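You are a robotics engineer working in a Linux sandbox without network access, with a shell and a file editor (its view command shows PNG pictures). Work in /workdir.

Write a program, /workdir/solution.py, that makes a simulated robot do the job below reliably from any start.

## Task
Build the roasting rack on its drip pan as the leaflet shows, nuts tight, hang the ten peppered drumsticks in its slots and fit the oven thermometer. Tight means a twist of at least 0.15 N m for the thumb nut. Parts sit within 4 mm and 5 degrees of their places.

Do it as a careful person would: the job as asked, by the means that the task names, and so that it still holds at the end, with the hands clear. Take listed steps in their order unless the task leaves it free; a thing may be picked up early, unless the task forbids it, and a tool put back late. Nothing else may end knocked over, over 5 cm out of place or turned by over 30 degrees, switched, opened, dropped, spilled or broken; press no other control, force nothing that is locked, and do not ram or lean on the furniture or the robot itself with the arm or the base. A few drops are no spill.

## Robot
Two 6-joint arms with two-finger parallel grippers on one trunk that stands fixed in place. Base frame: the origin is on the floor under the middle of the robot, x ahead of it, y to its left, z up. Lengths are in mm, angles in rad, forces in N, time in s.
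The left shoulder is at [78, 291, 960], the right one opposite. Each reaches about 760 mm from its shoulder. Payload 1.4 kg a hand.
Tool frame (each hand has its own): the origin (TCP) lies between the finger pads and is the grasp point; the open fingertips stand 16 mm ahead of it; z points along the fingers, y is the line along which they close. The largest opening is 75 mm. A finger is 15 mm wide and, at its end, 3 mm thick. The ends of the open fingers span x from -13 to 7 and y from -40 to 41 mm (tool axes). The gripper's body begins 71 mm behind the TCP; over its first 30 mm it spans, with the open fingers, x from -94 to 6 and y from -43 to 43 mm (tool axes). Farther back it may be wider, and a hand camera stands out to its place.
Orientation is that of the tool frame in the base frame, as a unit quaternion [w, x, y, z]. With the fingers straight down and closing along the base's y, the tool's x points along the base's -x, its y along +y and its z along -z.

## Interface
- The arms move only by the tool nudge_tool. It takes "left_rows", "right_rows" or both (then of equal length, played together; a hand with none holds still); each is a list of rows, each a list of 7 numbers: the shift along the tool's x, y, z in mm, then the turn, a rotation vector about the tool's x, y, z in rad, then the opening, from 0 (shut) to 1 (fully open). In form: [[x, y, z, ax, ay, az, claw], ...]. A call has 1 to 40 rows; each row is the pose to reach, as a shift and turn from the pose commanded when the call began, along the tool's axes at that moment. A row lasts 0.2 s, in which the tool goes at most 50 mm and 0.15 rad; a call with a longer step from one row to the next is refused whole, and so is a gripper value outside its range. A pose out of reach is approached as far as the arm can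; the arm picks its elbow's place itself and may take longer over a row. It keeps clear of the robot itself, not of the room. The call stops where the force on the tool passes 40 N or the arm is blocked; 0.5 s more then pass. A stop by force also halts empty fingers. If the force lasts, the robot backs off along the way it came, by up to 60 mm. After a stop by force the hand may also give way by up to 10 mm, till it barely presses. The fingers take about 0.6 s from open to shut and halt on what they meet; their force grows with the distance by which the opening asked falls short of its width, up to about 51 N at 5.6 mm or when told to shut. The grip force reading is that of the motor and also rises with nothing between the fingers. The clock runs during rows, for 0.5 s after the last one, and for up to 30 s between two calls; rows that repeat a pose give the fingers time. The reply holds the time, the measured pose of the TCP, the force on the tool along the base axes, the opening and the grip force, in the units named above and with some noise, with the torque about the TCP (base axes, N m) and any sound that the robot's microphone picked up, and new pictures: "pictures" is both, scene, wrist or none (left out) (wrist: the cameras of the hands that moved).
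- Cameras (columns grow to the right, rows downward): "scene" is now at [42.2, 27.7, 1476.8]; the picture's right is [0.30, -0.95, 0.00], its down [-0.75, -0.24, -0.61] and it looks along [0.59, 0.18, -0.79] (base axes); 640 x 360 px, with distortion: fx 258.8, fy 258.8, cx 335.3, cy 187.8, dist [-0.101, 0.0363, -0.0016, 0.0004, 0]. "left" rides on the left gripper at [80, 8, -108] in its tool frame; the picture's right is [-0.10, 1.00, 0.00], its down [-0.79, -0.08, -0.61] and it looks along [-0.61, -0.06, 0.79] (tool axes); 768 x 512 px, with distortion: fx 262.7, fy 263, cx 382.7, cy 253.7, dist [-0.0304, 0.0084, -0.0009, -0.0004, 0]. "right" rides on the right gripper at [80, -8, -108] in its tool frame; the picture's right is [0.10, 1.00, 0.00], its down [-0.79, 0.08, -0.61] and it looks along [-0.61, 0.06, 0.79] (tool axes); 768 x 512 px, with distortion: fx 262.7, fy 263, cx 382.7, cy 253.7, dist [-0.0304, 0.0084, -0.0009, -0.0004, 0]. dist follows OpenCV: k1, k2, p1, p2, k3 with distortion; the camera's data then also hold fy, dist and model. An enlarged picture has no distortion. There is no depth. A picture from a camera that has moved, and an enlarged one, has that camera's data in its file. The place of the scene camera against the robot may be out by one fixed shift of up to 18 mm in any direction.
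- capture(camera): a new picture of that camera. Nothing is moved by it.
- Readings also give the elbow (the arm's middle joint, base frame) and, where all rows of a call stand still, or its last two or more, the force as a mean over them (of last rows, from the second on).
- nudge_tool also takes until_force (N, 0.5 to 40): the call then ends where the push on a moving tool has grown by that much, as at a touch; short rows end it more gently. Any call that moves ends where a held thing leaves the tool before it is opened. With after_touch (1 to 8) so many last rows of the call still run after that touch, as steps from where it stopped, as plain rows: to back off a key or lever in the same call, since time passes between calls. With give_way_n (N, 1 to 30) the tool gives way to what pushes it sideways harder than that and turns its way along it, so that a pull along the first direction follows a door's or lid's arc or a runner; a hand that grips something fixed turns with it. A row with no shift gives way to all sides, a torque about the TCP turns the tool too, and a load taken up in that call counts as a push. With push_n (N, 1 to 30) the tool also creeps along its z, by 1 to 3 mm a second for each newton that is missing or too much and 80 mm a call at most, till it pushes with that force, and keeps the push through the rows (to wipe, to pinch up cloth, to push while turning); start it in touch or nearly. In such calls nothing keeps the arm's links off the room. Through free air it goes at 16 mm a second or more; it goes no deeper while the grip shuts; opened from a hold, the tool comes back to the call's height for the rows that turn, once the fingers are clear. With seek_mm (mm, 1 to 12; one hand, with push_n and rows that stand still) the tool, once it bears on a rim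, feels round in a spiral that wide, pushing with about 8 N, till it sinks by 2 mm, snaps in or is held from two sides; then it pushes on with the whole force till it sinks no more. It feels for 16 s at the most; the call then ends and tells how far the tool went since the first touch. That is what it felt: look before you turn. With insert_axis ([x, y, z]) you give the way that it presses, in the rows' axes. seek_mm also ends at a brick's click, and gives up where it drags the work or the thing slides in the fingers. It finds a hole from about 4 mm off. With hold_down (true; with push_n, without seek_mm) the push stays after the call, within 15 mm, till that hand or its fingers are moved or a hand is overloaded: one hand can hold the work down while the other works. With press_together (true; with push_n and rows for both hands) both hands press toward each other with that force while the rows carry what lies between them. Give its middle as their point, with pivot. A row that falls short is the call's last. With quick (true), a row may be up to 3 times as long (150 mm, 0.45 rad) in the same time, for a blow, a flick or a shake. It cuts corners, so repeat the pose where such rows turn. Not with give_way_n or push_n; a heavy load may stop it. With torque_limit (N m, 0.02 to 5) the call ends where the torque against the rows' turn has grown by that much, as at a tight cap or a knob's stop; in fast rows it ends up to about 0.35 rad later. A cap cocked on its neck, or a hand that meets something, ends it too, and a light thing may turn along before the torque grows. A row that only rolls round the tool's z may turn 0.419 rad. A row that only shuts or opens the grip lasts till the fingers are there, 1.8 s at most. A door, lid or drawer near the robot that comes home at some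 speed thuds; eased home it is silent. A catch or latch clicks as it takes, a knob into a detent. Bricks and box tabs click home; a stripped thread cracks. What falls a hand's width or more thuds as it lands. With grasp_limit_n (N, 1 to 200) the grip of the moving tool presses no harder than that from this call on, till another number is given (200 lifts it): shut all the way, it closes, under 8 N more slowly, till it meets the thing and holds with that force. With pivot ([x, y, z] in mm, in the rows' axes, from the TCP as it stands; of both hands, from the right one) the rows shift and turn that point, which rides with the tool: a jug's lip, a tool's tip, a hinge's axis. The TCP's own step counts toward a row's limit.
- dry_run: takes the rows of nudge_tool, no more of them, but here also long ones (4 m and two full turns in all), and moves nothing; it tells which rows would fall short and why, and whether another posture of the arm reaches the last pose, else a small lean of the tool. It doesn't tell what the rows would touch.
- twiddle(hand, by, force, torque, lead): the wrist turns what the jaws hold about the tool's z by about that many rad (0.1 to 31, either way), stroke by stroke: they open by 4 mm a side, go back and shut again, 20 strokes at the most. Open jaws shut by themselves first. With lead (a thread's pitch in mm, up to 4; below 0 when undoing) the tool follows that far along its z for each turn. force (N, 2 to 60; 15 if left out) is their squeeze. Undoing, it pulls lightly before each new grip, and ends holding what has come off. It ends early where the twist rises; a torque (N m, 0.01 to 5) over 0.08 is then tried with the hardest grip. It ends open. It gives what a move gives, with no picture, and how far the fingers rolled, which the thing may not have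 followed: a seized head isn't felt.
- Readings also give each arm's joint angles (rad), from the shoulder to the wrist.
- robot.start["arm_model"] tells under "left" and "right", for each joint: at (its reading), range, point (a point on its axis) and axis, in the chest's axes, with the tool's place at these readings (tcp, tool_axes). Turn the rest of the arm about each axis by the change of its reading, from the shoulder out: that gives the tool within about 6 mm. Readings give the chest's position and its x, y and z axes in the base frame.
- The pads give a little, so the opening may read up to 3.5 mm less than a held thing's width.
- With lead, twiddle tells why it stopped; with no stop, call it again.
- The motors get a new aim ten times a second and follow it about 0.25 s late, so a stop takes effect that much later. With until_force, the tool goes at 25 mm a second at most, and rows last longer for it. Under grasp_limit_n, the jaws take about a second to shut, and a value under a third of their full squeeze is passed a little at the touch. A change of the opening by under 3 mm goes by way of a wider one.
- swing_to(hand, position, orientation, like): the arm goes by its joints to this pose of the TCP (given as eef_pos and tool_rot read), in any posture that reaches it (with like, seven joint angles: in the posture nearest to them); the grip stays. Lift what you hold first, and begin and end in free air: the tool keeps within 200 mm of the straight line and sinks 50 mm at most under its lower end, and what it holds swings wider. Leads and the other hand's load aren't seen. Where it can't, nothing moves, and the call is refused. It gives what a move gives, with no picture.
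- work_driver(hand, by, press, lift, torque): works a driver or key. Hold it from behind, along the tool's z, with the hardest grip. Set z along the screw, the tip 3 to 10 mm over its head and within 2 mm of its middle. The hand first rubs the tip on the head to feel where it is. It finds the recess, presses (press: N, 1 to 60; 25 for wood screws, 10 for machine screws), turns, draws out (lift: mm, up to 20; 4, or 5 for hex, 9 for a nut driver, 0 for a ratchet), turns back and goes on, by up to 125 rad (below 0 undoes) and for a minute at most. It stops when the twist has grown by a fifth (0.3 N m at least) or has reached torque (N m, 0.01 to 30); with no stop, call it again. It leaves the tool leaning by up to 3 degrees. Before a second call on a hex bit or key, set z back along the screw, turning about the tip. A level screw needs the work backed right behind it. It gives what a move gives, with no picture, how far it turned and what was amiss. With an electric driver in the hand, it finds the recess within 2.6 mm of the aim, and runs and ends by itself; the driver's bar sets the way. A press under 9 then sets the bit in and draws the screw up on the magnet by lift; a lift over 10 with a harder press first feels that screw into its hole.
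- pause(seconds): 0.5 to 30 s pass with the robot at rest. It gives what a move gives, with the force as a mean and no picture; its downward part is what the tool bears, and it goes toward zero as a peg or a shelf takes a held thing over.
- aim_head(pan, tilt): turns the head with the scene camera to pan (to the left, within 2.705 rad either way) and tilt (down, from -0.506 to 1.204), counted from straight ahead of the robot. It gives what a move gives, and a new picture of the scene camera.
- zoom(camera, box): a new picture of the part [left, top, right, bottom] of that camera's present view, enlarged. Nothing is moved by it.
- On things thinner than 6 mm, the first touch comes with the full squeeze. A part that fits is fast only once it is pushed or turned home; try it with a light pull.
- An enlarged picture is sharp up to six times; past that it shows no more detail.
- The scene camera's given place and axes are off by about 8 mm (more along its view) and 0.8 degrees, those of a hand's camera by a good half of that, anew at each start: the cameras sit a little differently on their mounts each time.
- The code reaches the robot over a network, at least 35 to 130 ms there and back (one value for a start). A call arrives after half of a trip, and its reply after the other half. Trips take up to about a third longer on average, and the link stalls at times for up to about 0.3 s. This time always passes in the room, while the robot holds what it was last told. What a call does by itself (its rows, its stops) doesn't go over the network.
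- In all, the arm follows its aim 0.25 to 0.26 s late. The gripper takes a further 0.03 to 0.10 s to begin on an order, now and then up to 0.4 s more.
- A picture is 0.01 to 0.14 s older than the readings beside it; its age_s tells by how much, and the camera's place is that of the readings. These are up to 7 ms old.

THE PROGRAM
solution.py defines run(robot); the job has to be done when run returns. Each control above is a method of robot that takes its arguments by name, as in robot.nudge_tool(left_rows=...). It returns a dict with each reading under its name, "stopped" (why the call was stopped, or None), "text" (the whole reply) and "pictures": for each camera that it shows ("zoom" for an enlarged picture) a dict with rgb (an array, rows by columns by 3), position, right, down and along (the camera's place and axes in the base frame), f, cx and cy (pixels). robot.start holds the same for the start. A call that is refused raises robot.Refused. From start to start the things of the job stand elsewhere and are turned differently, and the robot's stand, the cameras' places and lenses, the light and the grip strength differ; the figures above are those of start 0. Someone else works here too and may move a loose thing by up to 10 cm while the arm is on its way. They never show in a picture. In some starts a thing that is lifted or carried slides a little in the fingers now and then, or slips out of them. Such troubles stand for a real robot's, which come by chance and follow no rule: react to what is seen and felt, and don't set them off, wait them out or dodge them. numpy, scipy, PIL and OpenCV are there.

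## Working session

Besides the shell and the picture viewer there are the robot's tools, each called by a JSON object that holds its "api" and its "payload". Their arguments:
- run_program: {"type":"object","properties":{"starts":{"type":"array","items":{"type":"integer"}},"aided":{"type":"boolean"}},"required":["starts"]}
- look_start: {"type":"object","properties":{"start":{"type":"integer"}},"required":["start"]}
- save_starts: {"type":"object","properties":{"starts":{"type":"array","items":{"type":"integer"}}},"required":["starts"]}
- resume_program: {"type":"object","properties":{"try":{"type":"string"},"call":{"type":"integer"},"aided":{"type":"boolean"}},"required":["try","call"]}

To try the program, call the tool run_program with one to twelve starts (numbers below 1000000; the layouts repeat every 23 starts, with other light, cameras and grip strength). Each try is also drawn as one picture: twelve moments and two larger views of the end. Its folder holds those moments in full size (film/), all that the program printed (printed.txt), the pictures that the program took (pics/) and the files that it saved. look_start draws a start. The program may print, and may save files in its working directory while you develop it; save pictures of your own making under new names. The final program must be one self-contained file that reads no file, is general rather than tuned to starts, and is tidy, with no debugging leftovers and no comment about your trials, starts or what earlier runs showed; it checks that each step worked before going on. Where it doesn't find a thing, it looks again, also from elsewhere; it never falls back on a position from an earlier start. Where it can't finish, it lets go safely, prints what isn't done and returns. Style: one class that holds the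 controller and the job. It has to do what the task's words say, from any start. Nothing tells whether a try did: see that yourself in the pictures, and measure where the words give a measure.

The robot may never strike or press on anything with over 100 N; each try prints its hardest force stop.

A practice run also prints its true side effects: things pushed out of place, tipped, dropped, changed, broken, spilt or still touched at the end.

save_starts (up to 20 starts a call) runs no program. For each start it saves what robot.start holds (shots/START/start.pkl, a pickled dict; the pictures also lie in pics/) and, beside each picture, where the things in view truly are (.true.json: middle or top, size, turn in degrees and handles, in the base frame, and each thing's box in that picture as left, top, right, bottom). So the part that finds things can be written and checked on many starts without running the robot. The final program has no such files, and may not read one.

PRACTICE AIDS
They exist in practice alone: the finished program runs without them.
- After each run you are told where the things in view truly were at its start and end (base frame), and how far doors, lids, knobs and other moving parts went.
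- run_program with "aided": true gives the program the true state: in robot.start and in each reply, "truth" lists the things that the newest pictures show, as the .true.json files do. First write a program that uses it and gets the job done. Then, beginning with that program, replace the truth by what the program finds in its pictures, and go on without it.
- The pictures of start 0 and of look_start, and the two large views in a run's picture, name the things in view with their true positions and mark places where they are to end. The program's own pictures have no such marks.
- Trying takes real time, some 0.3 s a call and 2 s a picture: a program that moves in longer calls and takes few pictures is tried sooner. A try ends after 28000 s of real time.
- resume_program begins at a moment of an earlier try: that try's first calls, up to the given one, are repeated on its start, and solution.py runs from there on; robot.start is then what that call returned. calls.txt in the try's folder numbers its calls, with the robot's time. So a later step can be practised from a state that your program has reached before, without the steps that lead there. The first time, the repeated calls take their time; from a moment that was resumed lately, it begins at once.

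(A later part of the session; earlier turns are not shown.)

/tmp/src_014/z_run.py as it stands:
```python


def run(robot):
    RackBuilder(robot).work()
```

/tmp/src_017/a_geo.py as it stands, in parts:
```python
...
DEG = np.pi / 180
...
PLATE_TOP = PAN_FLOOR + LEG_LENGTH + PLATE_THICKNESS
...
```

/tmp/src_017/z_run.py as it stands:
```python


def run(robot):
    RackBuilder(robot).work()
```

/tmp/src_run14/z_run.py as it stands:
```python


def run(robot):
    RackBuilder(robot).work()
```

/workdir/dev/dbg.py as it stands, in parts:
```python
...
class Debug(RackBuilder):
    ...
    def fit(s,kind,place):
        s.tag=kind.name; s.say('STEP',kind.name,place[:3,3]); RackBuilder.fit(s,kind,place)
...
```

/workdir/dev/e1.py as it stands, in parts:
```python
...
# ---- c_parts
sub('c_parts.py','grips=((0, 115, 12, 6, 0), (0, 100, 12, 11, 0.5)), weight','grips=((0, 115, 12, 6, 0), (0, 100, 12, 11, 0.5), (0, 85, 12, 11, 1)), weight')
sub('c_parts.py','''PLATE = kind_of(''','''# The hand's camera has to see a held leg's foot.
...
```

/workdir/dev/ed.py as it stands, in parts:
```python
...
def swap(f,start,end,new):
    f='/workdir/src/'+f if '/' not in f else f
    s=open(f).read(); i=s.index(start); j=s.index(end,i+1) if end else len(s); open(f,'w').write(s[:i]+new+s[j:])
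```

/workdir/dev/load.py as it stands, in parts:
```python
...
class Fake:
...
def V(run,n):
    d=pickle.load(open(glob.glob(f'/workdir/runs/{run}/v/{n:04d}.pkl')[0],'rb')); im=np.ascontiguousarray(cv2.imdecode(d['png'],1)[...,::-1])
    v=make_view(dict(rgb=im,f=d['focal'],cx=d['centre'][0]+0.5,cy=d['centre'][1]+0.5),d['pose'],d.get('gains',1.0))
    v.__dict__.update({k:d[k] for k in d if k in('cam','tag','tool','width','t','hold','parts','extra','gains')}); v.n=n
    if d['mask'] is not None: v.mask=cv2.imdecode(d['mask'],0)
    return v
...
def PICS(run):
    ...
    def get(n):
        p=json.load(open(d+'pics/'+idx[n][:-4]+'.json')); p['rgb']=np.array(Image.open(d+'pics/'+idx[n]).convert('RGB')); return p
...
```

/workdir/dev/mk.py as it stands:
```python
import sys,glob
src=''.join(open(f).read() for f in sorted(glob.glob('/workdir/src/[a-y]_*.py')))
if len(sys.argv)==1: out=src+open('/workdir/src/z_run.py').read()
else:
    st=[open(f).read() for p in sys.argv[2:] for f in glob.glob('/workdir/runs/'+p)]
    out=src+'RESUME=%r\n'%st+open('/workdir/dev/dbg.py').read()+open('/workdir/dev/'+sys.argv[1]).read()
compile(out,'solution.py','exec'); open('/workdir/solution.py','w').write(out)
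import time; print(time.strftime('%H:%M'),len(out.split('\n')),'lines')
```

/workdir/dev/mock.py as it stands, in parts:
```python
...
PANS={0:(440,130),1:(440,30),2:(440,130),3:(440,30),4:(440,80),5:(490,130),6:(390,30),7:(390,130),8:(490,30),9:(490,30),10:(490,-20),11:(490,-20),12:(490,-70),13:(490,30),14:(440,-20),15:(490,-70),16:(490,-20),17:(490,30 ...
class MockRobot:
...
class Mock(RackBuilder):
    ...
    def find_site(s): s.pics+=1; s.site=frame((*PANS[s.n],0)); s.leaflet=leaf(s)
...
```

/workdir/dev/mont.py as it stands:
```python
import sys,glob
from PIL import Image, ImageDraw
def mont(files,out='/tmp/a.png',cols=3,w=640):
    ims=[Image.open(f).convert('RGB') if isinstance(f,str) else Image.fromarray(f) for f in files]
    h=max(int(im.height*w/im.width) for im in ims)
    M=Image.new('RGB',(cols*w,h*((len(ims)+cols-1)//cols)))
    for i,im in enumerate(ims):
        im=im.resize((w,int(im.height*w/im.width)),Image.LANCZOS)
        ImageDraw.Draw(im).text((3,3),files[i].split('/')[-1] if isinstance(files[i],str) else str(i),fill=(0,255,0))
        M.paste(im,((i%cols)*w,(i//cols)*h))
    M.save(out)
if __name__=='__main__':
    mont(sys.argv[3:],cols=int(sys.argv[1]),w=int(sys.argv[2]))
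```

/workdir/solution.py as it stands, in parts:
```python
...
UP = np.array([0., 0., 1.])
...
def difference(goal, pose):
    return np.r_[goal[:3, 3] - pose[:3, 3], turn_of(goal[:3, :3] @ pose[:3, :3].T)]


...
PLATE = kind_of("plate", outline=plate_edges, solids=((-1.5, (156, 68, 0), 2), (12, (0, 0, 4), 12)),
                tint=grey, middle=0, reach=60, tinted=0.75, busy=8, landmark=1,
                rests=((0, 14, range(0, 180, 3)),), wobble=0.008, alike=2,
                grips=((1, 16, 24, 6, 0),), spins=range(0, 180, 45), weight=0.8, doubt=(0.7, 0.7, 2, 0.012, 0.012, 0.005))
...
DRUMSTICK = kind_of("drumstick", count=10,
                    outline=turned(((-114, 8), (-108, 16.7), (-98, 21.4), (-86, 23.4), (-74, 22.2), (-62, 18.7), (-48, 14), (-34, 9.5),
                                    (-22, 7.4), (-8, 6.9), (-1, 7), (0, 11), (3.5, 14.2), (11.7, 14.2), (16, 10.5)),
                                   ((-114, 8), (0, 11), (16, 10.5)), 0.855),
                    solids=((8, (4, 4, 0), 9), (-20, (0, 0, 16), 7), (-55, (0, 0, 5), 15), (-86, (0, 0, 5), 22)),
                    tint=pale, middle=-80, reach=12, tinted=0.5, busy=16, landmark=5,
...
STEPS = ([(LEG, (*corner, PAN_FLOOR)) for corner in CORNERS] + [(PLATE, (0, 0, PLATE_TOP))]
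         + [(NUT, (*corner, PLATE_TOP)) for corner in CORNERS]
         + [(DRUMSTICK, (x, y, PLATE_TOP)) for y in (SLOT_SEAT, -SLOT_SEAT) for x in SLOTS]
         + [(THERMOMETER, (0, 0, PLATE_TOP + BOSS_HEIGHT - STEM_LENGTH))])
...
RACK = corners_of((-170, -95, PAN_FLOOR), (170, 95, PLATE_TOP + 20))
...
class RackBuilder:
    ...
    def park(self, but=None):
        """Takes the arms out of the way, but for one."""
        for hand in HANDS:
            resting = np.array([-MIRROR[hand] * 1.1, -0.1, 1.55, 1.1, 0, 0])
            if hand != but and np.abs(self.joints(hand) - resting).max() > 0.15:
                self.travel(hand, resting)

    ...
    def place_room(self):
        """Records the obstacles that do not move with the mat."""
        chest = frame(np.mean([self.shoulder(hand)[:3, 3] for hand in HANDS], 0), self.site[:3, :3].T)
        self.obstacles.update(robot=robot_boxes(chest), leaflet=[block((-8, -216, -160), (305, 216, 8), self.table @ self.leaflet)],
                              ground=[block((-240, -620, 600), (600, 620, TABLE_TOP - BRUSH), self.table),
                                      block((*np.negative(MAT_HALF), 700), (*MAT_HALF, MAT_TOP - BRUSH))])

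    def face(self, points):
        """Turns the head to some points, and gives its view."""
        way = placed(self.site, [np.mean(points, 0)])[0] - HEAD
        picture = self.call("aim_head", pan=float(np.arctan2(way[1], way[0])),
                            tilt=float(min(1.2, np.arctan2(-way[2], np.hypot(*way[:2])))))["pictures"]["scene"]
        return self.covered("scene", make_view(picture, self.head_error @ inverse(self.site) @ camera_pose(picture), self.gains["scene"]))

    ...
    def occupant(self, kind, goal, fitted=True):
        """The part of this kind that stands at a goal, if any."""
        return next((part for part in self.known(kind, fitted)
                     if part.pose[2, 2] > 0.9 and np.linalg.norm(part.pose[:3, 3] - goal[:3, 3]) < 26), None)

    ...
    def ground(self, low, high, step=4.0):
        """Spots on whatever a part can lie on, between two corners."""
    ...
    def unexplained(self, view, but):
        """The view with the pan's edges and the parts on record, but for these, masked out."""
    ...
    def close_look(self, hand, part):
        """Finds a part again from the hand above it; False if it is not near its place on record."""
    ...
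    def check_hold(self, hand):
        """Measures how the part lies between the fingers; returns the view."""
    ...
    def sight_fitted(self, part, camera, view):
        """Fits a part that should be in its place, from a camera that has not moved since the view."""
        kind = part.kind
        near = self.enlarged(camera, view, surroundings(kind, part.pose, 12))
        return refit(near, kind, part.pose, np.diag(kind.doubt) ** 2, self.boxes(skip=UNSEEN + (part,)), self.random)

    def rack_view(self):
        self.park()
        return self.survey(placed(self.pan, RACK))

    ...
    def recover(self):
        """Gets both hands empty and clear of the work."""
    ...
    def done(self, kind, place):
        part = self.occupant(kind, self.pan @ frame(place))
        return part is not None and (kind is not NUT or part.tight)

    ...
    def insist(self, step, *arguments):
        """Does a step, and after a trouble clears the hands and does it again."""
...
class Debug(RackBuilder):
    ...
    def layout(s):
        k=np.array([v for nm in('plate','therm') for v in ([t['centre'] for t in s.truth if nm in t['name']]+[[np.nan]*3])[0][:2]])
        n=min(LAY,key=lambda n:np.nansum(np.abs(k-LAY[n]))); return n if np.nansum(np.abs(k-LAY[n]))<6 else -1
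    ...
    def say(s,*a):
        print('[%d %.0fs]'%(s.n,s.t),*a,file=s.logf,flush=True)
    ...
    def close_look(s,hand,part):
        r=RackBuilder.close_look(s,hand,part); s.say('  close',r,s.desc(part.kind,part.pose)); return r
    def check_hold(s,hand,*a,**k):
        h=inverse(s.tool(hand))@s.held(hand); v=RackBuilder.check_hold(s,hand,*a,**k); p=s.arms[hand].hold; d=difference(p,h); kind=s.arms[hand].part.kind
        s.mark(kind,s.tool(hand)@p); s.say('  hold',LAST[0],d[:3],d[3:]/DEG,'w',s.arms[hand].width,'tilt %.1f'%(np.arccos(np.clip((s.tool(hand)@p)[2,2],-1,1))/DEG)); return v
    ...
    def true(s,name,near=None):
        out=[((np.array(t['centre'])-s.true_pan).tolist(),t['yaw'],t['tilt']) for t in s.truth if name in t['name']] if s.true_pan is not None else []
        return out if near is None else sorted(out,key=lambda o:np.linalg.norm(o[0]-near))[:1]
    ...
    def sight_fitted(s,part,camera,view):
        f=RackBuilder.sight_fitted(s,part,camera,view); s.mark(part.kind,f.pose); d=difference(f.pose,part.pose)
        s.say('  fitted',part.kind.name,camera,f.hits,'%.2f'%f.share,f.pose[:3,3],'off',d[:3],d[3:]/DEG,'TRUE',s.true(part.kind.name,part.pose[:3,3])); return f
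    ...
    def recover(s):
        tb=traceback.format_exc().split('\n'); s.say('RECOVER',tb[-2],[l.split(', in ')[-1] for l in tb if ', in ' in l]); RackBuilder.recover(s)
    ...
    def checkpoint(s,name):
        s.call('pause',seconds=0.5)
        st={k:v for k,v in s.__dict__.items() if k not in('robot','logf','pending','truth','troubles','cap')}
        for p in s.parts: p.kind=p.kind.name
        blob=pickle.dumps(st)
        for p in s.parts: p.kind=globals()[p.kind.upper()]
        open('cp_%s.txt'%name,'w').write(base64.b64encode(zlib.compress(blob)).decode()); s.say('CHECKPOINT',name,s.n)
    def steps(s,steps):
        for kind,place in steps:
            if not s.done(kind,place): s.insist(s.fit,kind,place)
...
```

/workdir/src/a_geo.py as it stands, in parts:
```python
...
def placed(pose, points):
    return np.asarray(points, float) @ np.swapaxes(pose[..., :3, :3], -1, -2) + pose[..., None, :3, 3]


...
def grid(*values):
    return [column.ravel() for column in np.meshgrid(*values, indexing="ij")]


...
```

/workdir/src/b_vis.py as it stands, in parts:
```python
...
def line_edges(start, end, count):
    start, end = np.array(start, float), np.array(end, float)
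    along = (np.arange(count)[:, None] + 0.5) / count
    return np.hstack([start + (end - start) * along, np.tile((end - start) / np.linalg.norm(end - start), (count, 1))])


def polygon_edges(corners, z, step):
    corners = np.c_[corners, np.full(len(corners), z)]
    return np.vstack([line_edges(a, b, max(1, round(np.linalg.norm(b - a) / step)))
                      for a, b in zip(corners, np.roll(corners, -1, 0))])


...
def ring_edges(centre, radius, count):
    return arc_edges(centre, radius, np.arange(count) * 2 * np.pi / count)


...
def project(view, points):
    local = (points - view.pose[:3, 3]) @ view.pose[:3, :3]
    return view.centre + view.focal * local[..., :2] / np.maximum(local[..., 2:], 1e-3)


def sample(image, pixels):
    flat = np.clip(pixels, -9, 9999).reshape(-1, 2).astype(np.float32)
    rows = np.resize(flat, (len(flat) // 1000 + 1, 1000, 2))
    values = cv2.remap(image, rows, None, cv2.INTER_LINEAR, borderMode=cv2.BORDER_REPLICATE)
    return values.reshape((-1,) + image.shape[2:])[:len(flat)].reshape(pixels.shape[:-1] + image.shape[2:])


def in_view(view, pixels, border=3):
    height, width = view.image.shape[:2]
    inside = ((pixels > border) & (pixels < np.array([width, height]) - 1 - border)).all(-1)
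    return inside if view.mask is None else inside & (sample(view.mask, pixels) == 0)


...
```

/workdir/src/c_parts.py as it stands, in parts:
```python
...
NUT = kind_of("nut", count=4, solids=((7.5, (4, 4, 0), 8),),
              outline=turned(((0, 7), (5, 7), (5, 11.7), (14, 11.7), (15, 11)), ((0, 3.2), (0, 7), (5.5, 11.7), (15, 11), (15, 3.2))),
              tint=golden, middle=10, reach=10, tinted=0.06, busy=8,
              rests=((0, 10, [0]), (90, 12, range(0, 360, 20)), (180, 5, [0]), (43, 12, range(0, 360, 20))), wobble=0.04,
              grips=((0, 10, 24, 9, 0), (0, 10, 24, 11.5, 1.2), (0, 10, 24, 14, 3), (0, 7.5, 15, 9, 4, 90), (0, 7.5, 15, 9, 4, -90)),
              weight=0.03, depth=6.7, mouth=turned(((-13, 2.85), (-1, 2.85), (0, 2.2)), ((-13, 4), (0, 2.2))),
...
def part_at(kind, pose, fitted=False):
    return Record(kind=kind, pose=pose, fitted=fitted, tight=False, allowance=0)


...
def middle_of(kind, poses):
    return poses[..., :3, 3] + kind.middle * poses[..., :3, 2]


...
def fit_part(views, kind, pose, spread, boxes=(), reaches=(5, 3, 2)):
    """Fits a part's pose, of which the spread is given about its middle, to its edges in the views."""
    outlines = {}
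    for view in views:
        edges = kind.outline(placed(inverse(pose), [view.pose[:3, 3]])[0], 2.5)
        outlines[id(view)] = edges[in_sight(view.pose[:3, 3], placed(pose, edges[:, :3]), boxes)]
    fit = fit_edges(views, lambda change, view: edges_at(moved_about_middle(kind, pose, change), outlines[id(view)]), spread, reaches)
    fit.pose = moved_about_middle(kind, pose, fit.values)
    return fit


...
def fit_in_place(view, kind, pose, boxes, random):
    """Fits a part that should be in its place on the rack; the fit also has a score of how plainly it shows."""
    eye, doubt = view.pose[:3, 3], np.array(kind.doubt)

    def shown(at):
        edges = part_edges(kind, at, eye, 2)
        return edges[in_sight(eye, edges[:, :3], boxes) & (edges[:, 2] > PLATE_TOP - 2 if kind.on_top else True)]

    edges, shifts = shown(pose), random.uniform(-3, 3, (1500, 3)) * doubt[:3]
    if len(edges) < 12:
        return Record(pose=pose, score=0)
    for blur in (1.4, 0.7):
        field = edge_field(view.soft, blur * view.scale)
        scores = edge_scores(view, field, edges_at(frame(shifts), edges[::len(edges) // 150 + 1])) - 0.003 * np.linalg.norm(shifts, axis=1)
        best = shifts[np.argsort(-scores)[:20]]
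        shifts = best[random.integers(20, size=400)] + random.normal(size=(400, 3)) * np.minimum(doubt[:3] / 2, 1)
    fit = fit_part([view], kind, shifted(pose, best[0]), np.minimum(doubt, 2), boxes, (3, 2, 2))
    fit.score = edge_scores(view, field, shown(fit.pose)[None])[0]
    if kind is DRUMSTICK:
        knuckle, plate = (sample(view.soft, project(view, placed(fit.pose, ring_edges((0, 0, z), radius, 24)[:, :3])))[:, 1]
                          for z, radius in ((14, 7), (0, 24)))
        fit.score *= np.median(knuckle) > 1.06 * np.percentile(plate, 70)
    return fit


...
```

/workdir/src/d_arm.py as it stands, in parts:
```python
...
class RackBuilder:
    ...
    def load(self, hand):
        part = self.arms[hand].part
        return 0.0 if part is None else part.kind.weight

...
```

```bash
kill -- -$(cat /tmp/bash_jobs.1000/3700ee84d2b7/pid); cd /workdir/dev; export OMP_NUM_THREADS=1; python - <<'E'
from ed import *
swap('c_parts.py','        knuckle, plate = (sample','    return fit\n','''        spots = placed(fit.pose, ring_edges((0, 0, 14), 7, 24)[:, :3]), line_edges((-130, 0, PLATE_TOP), (130, 0, PLATE_TOP), 40)[:, :3]
        knuckle, plate = (np.median(sample(view.soft, pixels)[in_view(view, pixels), 1]) for pixels in (project(view, each) for each in spots))
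        fit.score *= knuckle > 1.08 * plate
''')
swap('c_parts.py','        spots = placed(fit.pose, ring','    return fit\n','''        x, y = fit.pose[:2, 3]
        spots = ring_edges((x, y, PLATE_TOP + 14), 7, 24), polygon_edges([(x - 27, y / 2), (x + 27, y / 2), (x + 27, y), (x + 27, y / 2), (x - 27, y / 2), (x - 27, y)], PLATE_TOP, 4)
        knuckle, plate = (np.median(sample(view.soft, project(view, each[:, :3]))[:, 1]) for each in spots)
        fit.score *= knuckle > 1.08 * plate
''')
swap('c_parts.py','        x, y = fit.pose[:2, 3]','    return fit\n','''        # The knuckle is lighter than the plate between the slots.
        spots = placed(fit.pose, ring_edges((0, 0, 14), 7, 24)[:, :3]), np.array(grid(pose[0, 3] + np.array([-27, 27]), pose[1, 3] * np.linspace(0.4, 1.3, 9), [PLATE_TOP])).T
        knuckle, plate = (np.median(sample(view.soft, project(view, each))[:, 1]) for each in spots)
        fit.score *= knuckle > 1.08 * plate
''')
E
python t58.py | head -2; python t59.py | grep -v "^ " | grep drum; (timeout 150 python -u mock.py 14 > /tmp/m1.txt 2>&1 & timeout 150 python -u mock.py 4 > /tmp/m2.txt 2>&1; wait); cat /tmp/m1.txt /tmp/m2.txt | grep -v "pick .* drumstick\|strokes" | cut -c1-170
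```

```text
drumstick IN 71 [(0.0, 0.76, 3.6, 35, 806, 54, 44), (0.0, 0.86, 10.7, 35, 825, 54, 44), (0.35, 1.0, 1.7, 28, 852, 108, 44), (0.35, 1.0, 1.8, 28, 830, 108, 44), (0.37, 0.97, 0.1, 24, 808, 109, 39), (0.38, 1.0, 2.0, 40, 826, 107, 38)]
  OUT 169 [(0.0, 0.83, 16.7, 23, 448, 54, -44), (0.0, 0.86, 2.9, 28, 584, 54, -44), (0.0, 0.86, 11.2, 35, 825, 54, -44), (0.0, 0.9, 11.7, 24, 677, 108, -44), (0.19, 0.07, 11.6, 35, 825, -54, -44), (0.51, 1.0, 2.4, 33, 852, 0, -44), (0.51, 1.0, 4.1, 24, 808, 1, 40)]
('drumstick', 'hand') 67 [(0.0, 33, 856), (0.0, 35, 819), (0.0, 40, 816), (0.16, 30, 728)] median 0.42
('drumstick', 'scene') 58 [(0.0, 35, 816), (0.33, 28, 853), (0.34, 35, 626), (0.35, 24, 809)] median 0.415
14 (440, -20)
   [219s] pick right nut [ 100 -317  760] t0 y147 at 10.0 h-13 l50 r0 -> [143.  45. 913.] t0 h29 l50 r0
   [491s] pick right nut [ 198 -304  750] t0 y12 at 10.0 h-1 l39 r0 -> [143. -45. 913.] t0 h29 l40 r0
   [767s] pick right nut [ 206 -371  750] t0 y44 at 10.0 h-8 l29 r0 -> [-143.   45.  913.] t0 h59 l29 r0
   [962s] pick right thermometer [-144 -364  778] t64 y-7 at 74.0 h-8 l6 r0 -> [  95. -460.  740.] t72 h-120 l-1 r0
   [986s] RECOVER load.Trouble: no nut is within reach ['insist', 'fit', 'push_in', 'bring', 'next_move', 'clearing_move']
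4 (440, 80)
   [259s] pick right nut [ -33 -468  750] t0 y140 at 10.0 h-36 l0 r0 -> [-120. -330.  750.] t0 h14 l0 r0
   [280s] pick left nut [-120 -330  760] t0 y0 at 10.0 h-59 l40 r0 -> [143.  45. 913.] t0 h-15 l40 r0
   [532s] pick right nut [ 143 -422  762] t43 y129 at 10.0 h-51 l23 r0 -> [-120. -330.  750.] t0 h0 l-19 r0
   [555s] pick left nut [-120 -330  760] t0 y0 at 10.0 h-59 l40 r0 -> [143. -45. 913.] t0 h-30 l40 r0
   [862s] pick right nut [ 196 -353  750] t0 y-159 at 10.0 h0 l30 r0 -> [-143.   45.  913.] t0 h59 l29 r0
   [1050s] pick right thermometer [  90 -335  772] t90 y-100 at 45.0 h80 l9 r0 -> [ -47. -360.  772.] t90 h0 l9 r0
   [1075s] RECOVER load.Trouble: no nut is within reach ['insist', 'fit', 'push_in', 'bring', 'next_move', 'clearing_move']
```

```bash
cd /workdir/dev; export OMP_NUM_THREADS=1; python - <<'E'
from mock import *
N=pickle.load(open('nuts.pkl','rb'))
for n in sorted(N): print(n,PANS.get(n),' '.join('(%d,%d,%d t%d)'%(*middle_of(NUT,p),np.arccos(np.clip(p[2,2],-1,1))/DEG) for p in N[n]))
E
ls ../shots | tr '\n' ' '; ls ../shots/14/pics; ls -d ../runs/*start{4,27,14,37}
```

```text
0 (440, 130) (-152,-323,759 t0) (-28,-501,750 t1) (73,-398,761 t41)
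1 (440, 30) (135,-315,759 t0) (81,-337,759 t1) (-85,-493,749 t0) (-18,-475,750 t0)
2 (440, 130) (-33,-436,759 t1) (39,-495,750 t0) (-169,-463,749 t0)
3 (440, 30) (-194,-353,750 t0) (53,-471,752 t42) (-193,-292,752 t41)
4 (440, 80) (195,-353,749 t0) (142,-421,761 t43) (-33,-468,750 t0)
5 (490, 130) (67,-302,759 t0) (-142,-325,759 t0) (-62,-439,759 t1) (201,-373,749 t0)
6 (390, 30) (-4,-497,749 t0) (-66,-467,749 t0) (-76,-409,759 t1)
7 (390, 130) (174,-331,749 t1) (-20,-486,750 t0) (90,-477,750 t1)
9 (490, 30) (-116,-295,759 t0) (0,-498,750 t0) (-74,-435,759 t1) (-151,-480,744 t178)
10 (490, -20) (-41,-491,750 t0) (-175,-451,749 t0)
11 (490, -20) (-46,-299,761 t42) (-183,-308,750 t0) (-106,-434,759 t1)
12 (490, -70) (-108,-487,749 t0) (-20,-491,749 t0) (-115,-396,759 t1)
13 (490, 30) (104,-311,759 t0) (-65,-382,759 t1) (-155,-457,750 t1)
14 (440, -20) (99,-316,759 t0) (197,-303,749 t0) (205,-371,750 t0) (-106,-441,750 t0)
16 (490, -20) (78,-320,759 t1) (-128,-481,749 t0) (66,-459,749 t1) (-1,-399,759 t1)
18 (390, 80) (131,-308,759 t0) (126,-440,759 t1) (-121,-408,759 t0)
0 1 10 11 12 13 14 15 16 17 18 19 2 3 4 5 6 7 8 9 000_left.json
000_left.png
000_left.true.json
000_right.json
000_right.png
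000_right.true.json
000_scene.json
000_scene.png
000_scene.true.json
../runs/010_start4
../runs/011_start4
../runs/014_start37
../runs/017_start27ls: cannot access '../runs/*start14': No such file or directory
```

```bash
cd /workdir/dev; export OMP_NUM_THREADS=1; cat > t60.py <<'E'
from load import *
import re,mock
run='017_start23'; idx,get=PICS(run)
r=mock.MockRobot(); r.aim_head=lambda **k:{'pictures':{'scene':get(min(idx))}}
b=RackBuilder(r); b.park(); b.find_site(); b.place_room(); print(b.site[:3,3],b.leaflet[:3,3],len(b.ground((-200,-500),(300,500))))
log=open(f'/workdir/runs/{run}/log.txt').read().split('\n')
def stub(n):
    w,z=V(run,n-1),V(run,n); b.look=lambda h:w; b.enlarged=lambda *a:z; b.parts=[part_at(globals()[k.upper()],p) for k,p in w.parts]; return w,z
for l in log:
    m=re.match(r'\[(\d+) \d+s\]   close True \[(.*)\]',l)
    if m and int(m.group(1))>140:
        w,z=stub(int(m.group(1))); c=np.array(m.group(2).split(),float); p=min(b.parts,key=lambda p:np.linalg.norm(middle_of(p.kind,p.pose)-c))
        if p.kind is not DRUMSTICK: print(p.kind.name,b.close_look(w.cam,p),middle_of(p.kind,p.pose)-c,np.arccos(p.pose[2,2])/DEG)
    m=re.match(r'\[(\d+) \d+s\]   hold',l)
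    if m and int(m.group(1))<260:
        w,z=stub(int(m.group(1))); a=b.arms[w.cam]; a.part=part_at(globals()[z.hold[0].upper()],None); a.hold=z.hold[1]; a.grip_width=a.width=z.width; b.tool=lambda h:z.tool
        b.check_hold(w.cam); print('hold',z.hold[0],difference(a.hold,z.hold[1])[:3])
w,z=stub(54); b.unexplained(w,())
E
python t60.py 2>&1 | tail -22
cat > x10.py <<'E'
def phase(s,steps,cap,name):
    s.cap=cap
    try: s.steps(steps); s.checkpoint(name); return True
    except TimeUp: s.say('PHASE TIME UP',name)
    except s.troubles as e: s.say('PHASE FAILED',name,e)
    except Exception: s.say('PHASE BUG',traceback.format_exc())
    s.cap=s.t+100; RackBuilder.recover(s)
def experiment(s):
    global LOOSE_SQUEEZE
    n=s.layout(); s.say('layout',n); s.cap=750
    LOOSE_SQUEEZE={2:1.0,6:1.0,11:2.2,13:2.2}.get(n,1.5); s.say('loose',LOOSE_SQUEEZE)
    s.insist(s.get_ready); s.say('leaflet',s.leaflet[:2,3]); s.steps(STEPS[:5]); s.checkpoint('plate')
    phase(s,STEPS[5:9],min(s.t+1050,1500),'nuts')
    phase(s,STEPS[9:19],min(s.t+560,2000),'hung'); s.say(s.true('drum'))
    phase(s,STEPS[19:],s.t+180,'all'); s.cap=s.t+60
    for kind,goal in STEPS[4:]:
        if s.occupant(kind,goal): s.sight_fitted(s.occupant(kind,goal),'scene',s.rack_view() if kind is PLATE else s.face(RACK))
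    s.say(s.true('drum'),s.true('therm')); print([k.name for k,g in STEPS if not s.done(k,g)])
E
python mk.py x10.py; python -m pyflakes ../solution.py 2>&1 | head
```

```text
Traceback (most recent call last):
  File "/workdir/dev/t60.py", line 5, in <module>
    b=RackBuilder(r); b.park(); b.find_site(); b.place_room(); print(b.site[:3,3],b.leaflet[:3,3],len(b.ground((-200,-500),(300,500))))
                                ~~~~~~~~~~~^^
  File "src", line 1294, in find_site
  File "/workdir/dev/mock.py", line 31, in leaf
    def leaf(v): x,y,a=LEAF.get(v.n,(225,-30,0)); return frame((x,y,742),spin(2,a*DEG)@spin(1,-60*DEG))
                                ^^^
AttributeError: 'types.SimpleNamespace' object has no attribute 'n'
04:05 2296 lines
python3.13: No module named pyflakes
```

```bash
cd /workdir/dev; export OMP_NUM_THREADS=1; sed -i 's/^import re,mock/import re,load; fl=load.find_leaflet; import mock; load.find_leaflet=fl/' t60.py; python t60.py 2>&1 | tail -22
cat > names.py <<'E'
import ast,sys,builtins,symtable
src=open('/workdir/solution.py').read(); t=ast.parse(src)
top=symtable.symtable(src,'s','exec'); G={s.get_name() for s in top.get_symbols() if s.is_assigned() or s.is_imported() or s.is_namespace()}; used=set()
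def walk(tb):
    for s in tb.get_symbols():
        if s.is_referenced() and (s.is_global() or tb is top):
            used.add(s.get_name())
            if s.get_name() not in G and not hasattr(builtins,s.get_name()): print('UNDEFINED',s.get_name(),tb.get_name())
        if tb.get_type()=='function' and s.is_local() and not s.is_referenced() and not s.get_name().startswith(('_','.')) and s.get_name()!='self' and not any(s.get_name() in c.get_identifiers() for c in tb.get_children()): print('unused local',tb.get_name(),s.get_name())
    for c in tb.get_children(): walk(c)
walk(top); print('unused globals',G-used)
C=[n for n in t.body if isinstance(n,ast.ClassDef) and n.name=='RackBuilder'][0]
M={f.name for f in C.body if isinstance(f,ast.FunctionDef)}; A={n.attr for n in ast.walk(t) if isinstance(n,ast.Attribute)}
print('unused methods',M-A)
S={n.attr for n in ast.walk(C) if isinstance(n,ast.Attribute) and isinstance(n.value,ast.Name) and n.value.id=='self'}
St={n.attr for n in ast.walk(C) if isinstance(n,ast.Attribute) and isinstance(n.ctx,ast.Store)}
print('unknown self attrs',S-M-St)
E
python mk.py; python names.py; python mk.py x10.py
```

```text
[453.81 137.12   0.  ] [239. -32. 742.] 29661
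hold leg [-1.05 -0.07  0.84]
hold leg [ 0.12 -0.03 -0.56]
hold leg [-0.52 -0.05  0.5 ]
hold leg [-0.01 -0.   -0.03]
hold leg [-0.04  0.09  0.17]
plate True [0.04 0.02 0.02] 0.2740331368402432
nut True [-0.08  0.48  0.53] 0.10740942051401367
hold nut [-0.19 -0.02  0.24]
nut True [-1.31 -0.06  2.62] 0.448960898008959
nut True [ 0.38 -0.64 -0.52] 0.27280264884071315
Traceback (most recent call last):
  File "/workdir/dev/t60.py", line 12, in <module>
    w,z=stub(int(m.group(1))); c=np.array(m.group(2).split(),float); p=min(b.parts,key=lambda p:np.linalg.norm(middle_of(p.kind,p.pose)-c))
        ~~~~^^^^^^^^^^^^^^^^^
  File "/workdir/dev/t60.py", line 8, in stub
    w,z=V(run,n-1),V(run,n); b.look=lambda h:w; b.enlarged=lambda *a:z; b.parts=[part_at(globals()[k.upper()],p) for k,p in w.parts]; return w,z
        ~^^^^^^^^^
  File "/workdir/dev/load.py", line 20, in V
    d=pickle.load(open(glob.glob(f'/workdir/runs/{run}/v/{n:04d}.pkl')[0],'rb')); im=np.ascontiguousarray(cv2.imdecode(d['png'],1)[...,::-1])
                       ~~~~~~~~~~~~~~~~~~~~~~~~~~~~~~~~~~~~~~~~~~~~~~~^^^
IndexError: list index out of range
04:05 2134 lines
unused local between change
unused local polygon_edges step
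unused local misses at
unused local socket_edges eye
unused local socket_edges step
unused local holds_on solid
unused local part_boxes pose
unused local search tilt
unused local search middles
unused local finger_boxes opening
unused local survey landmarks
unused local known kind
unused local known fitted
unused local forget parts
unused local ground on_plate
unused local slot_costs skip
unused local slot_costs ways
unused local stops headings
unused local next_move runs
unused local lift_way change
unused globals {'run'}
unused methods {'__init__'}
unknown self attrs set()
04:05 2296 lines
```

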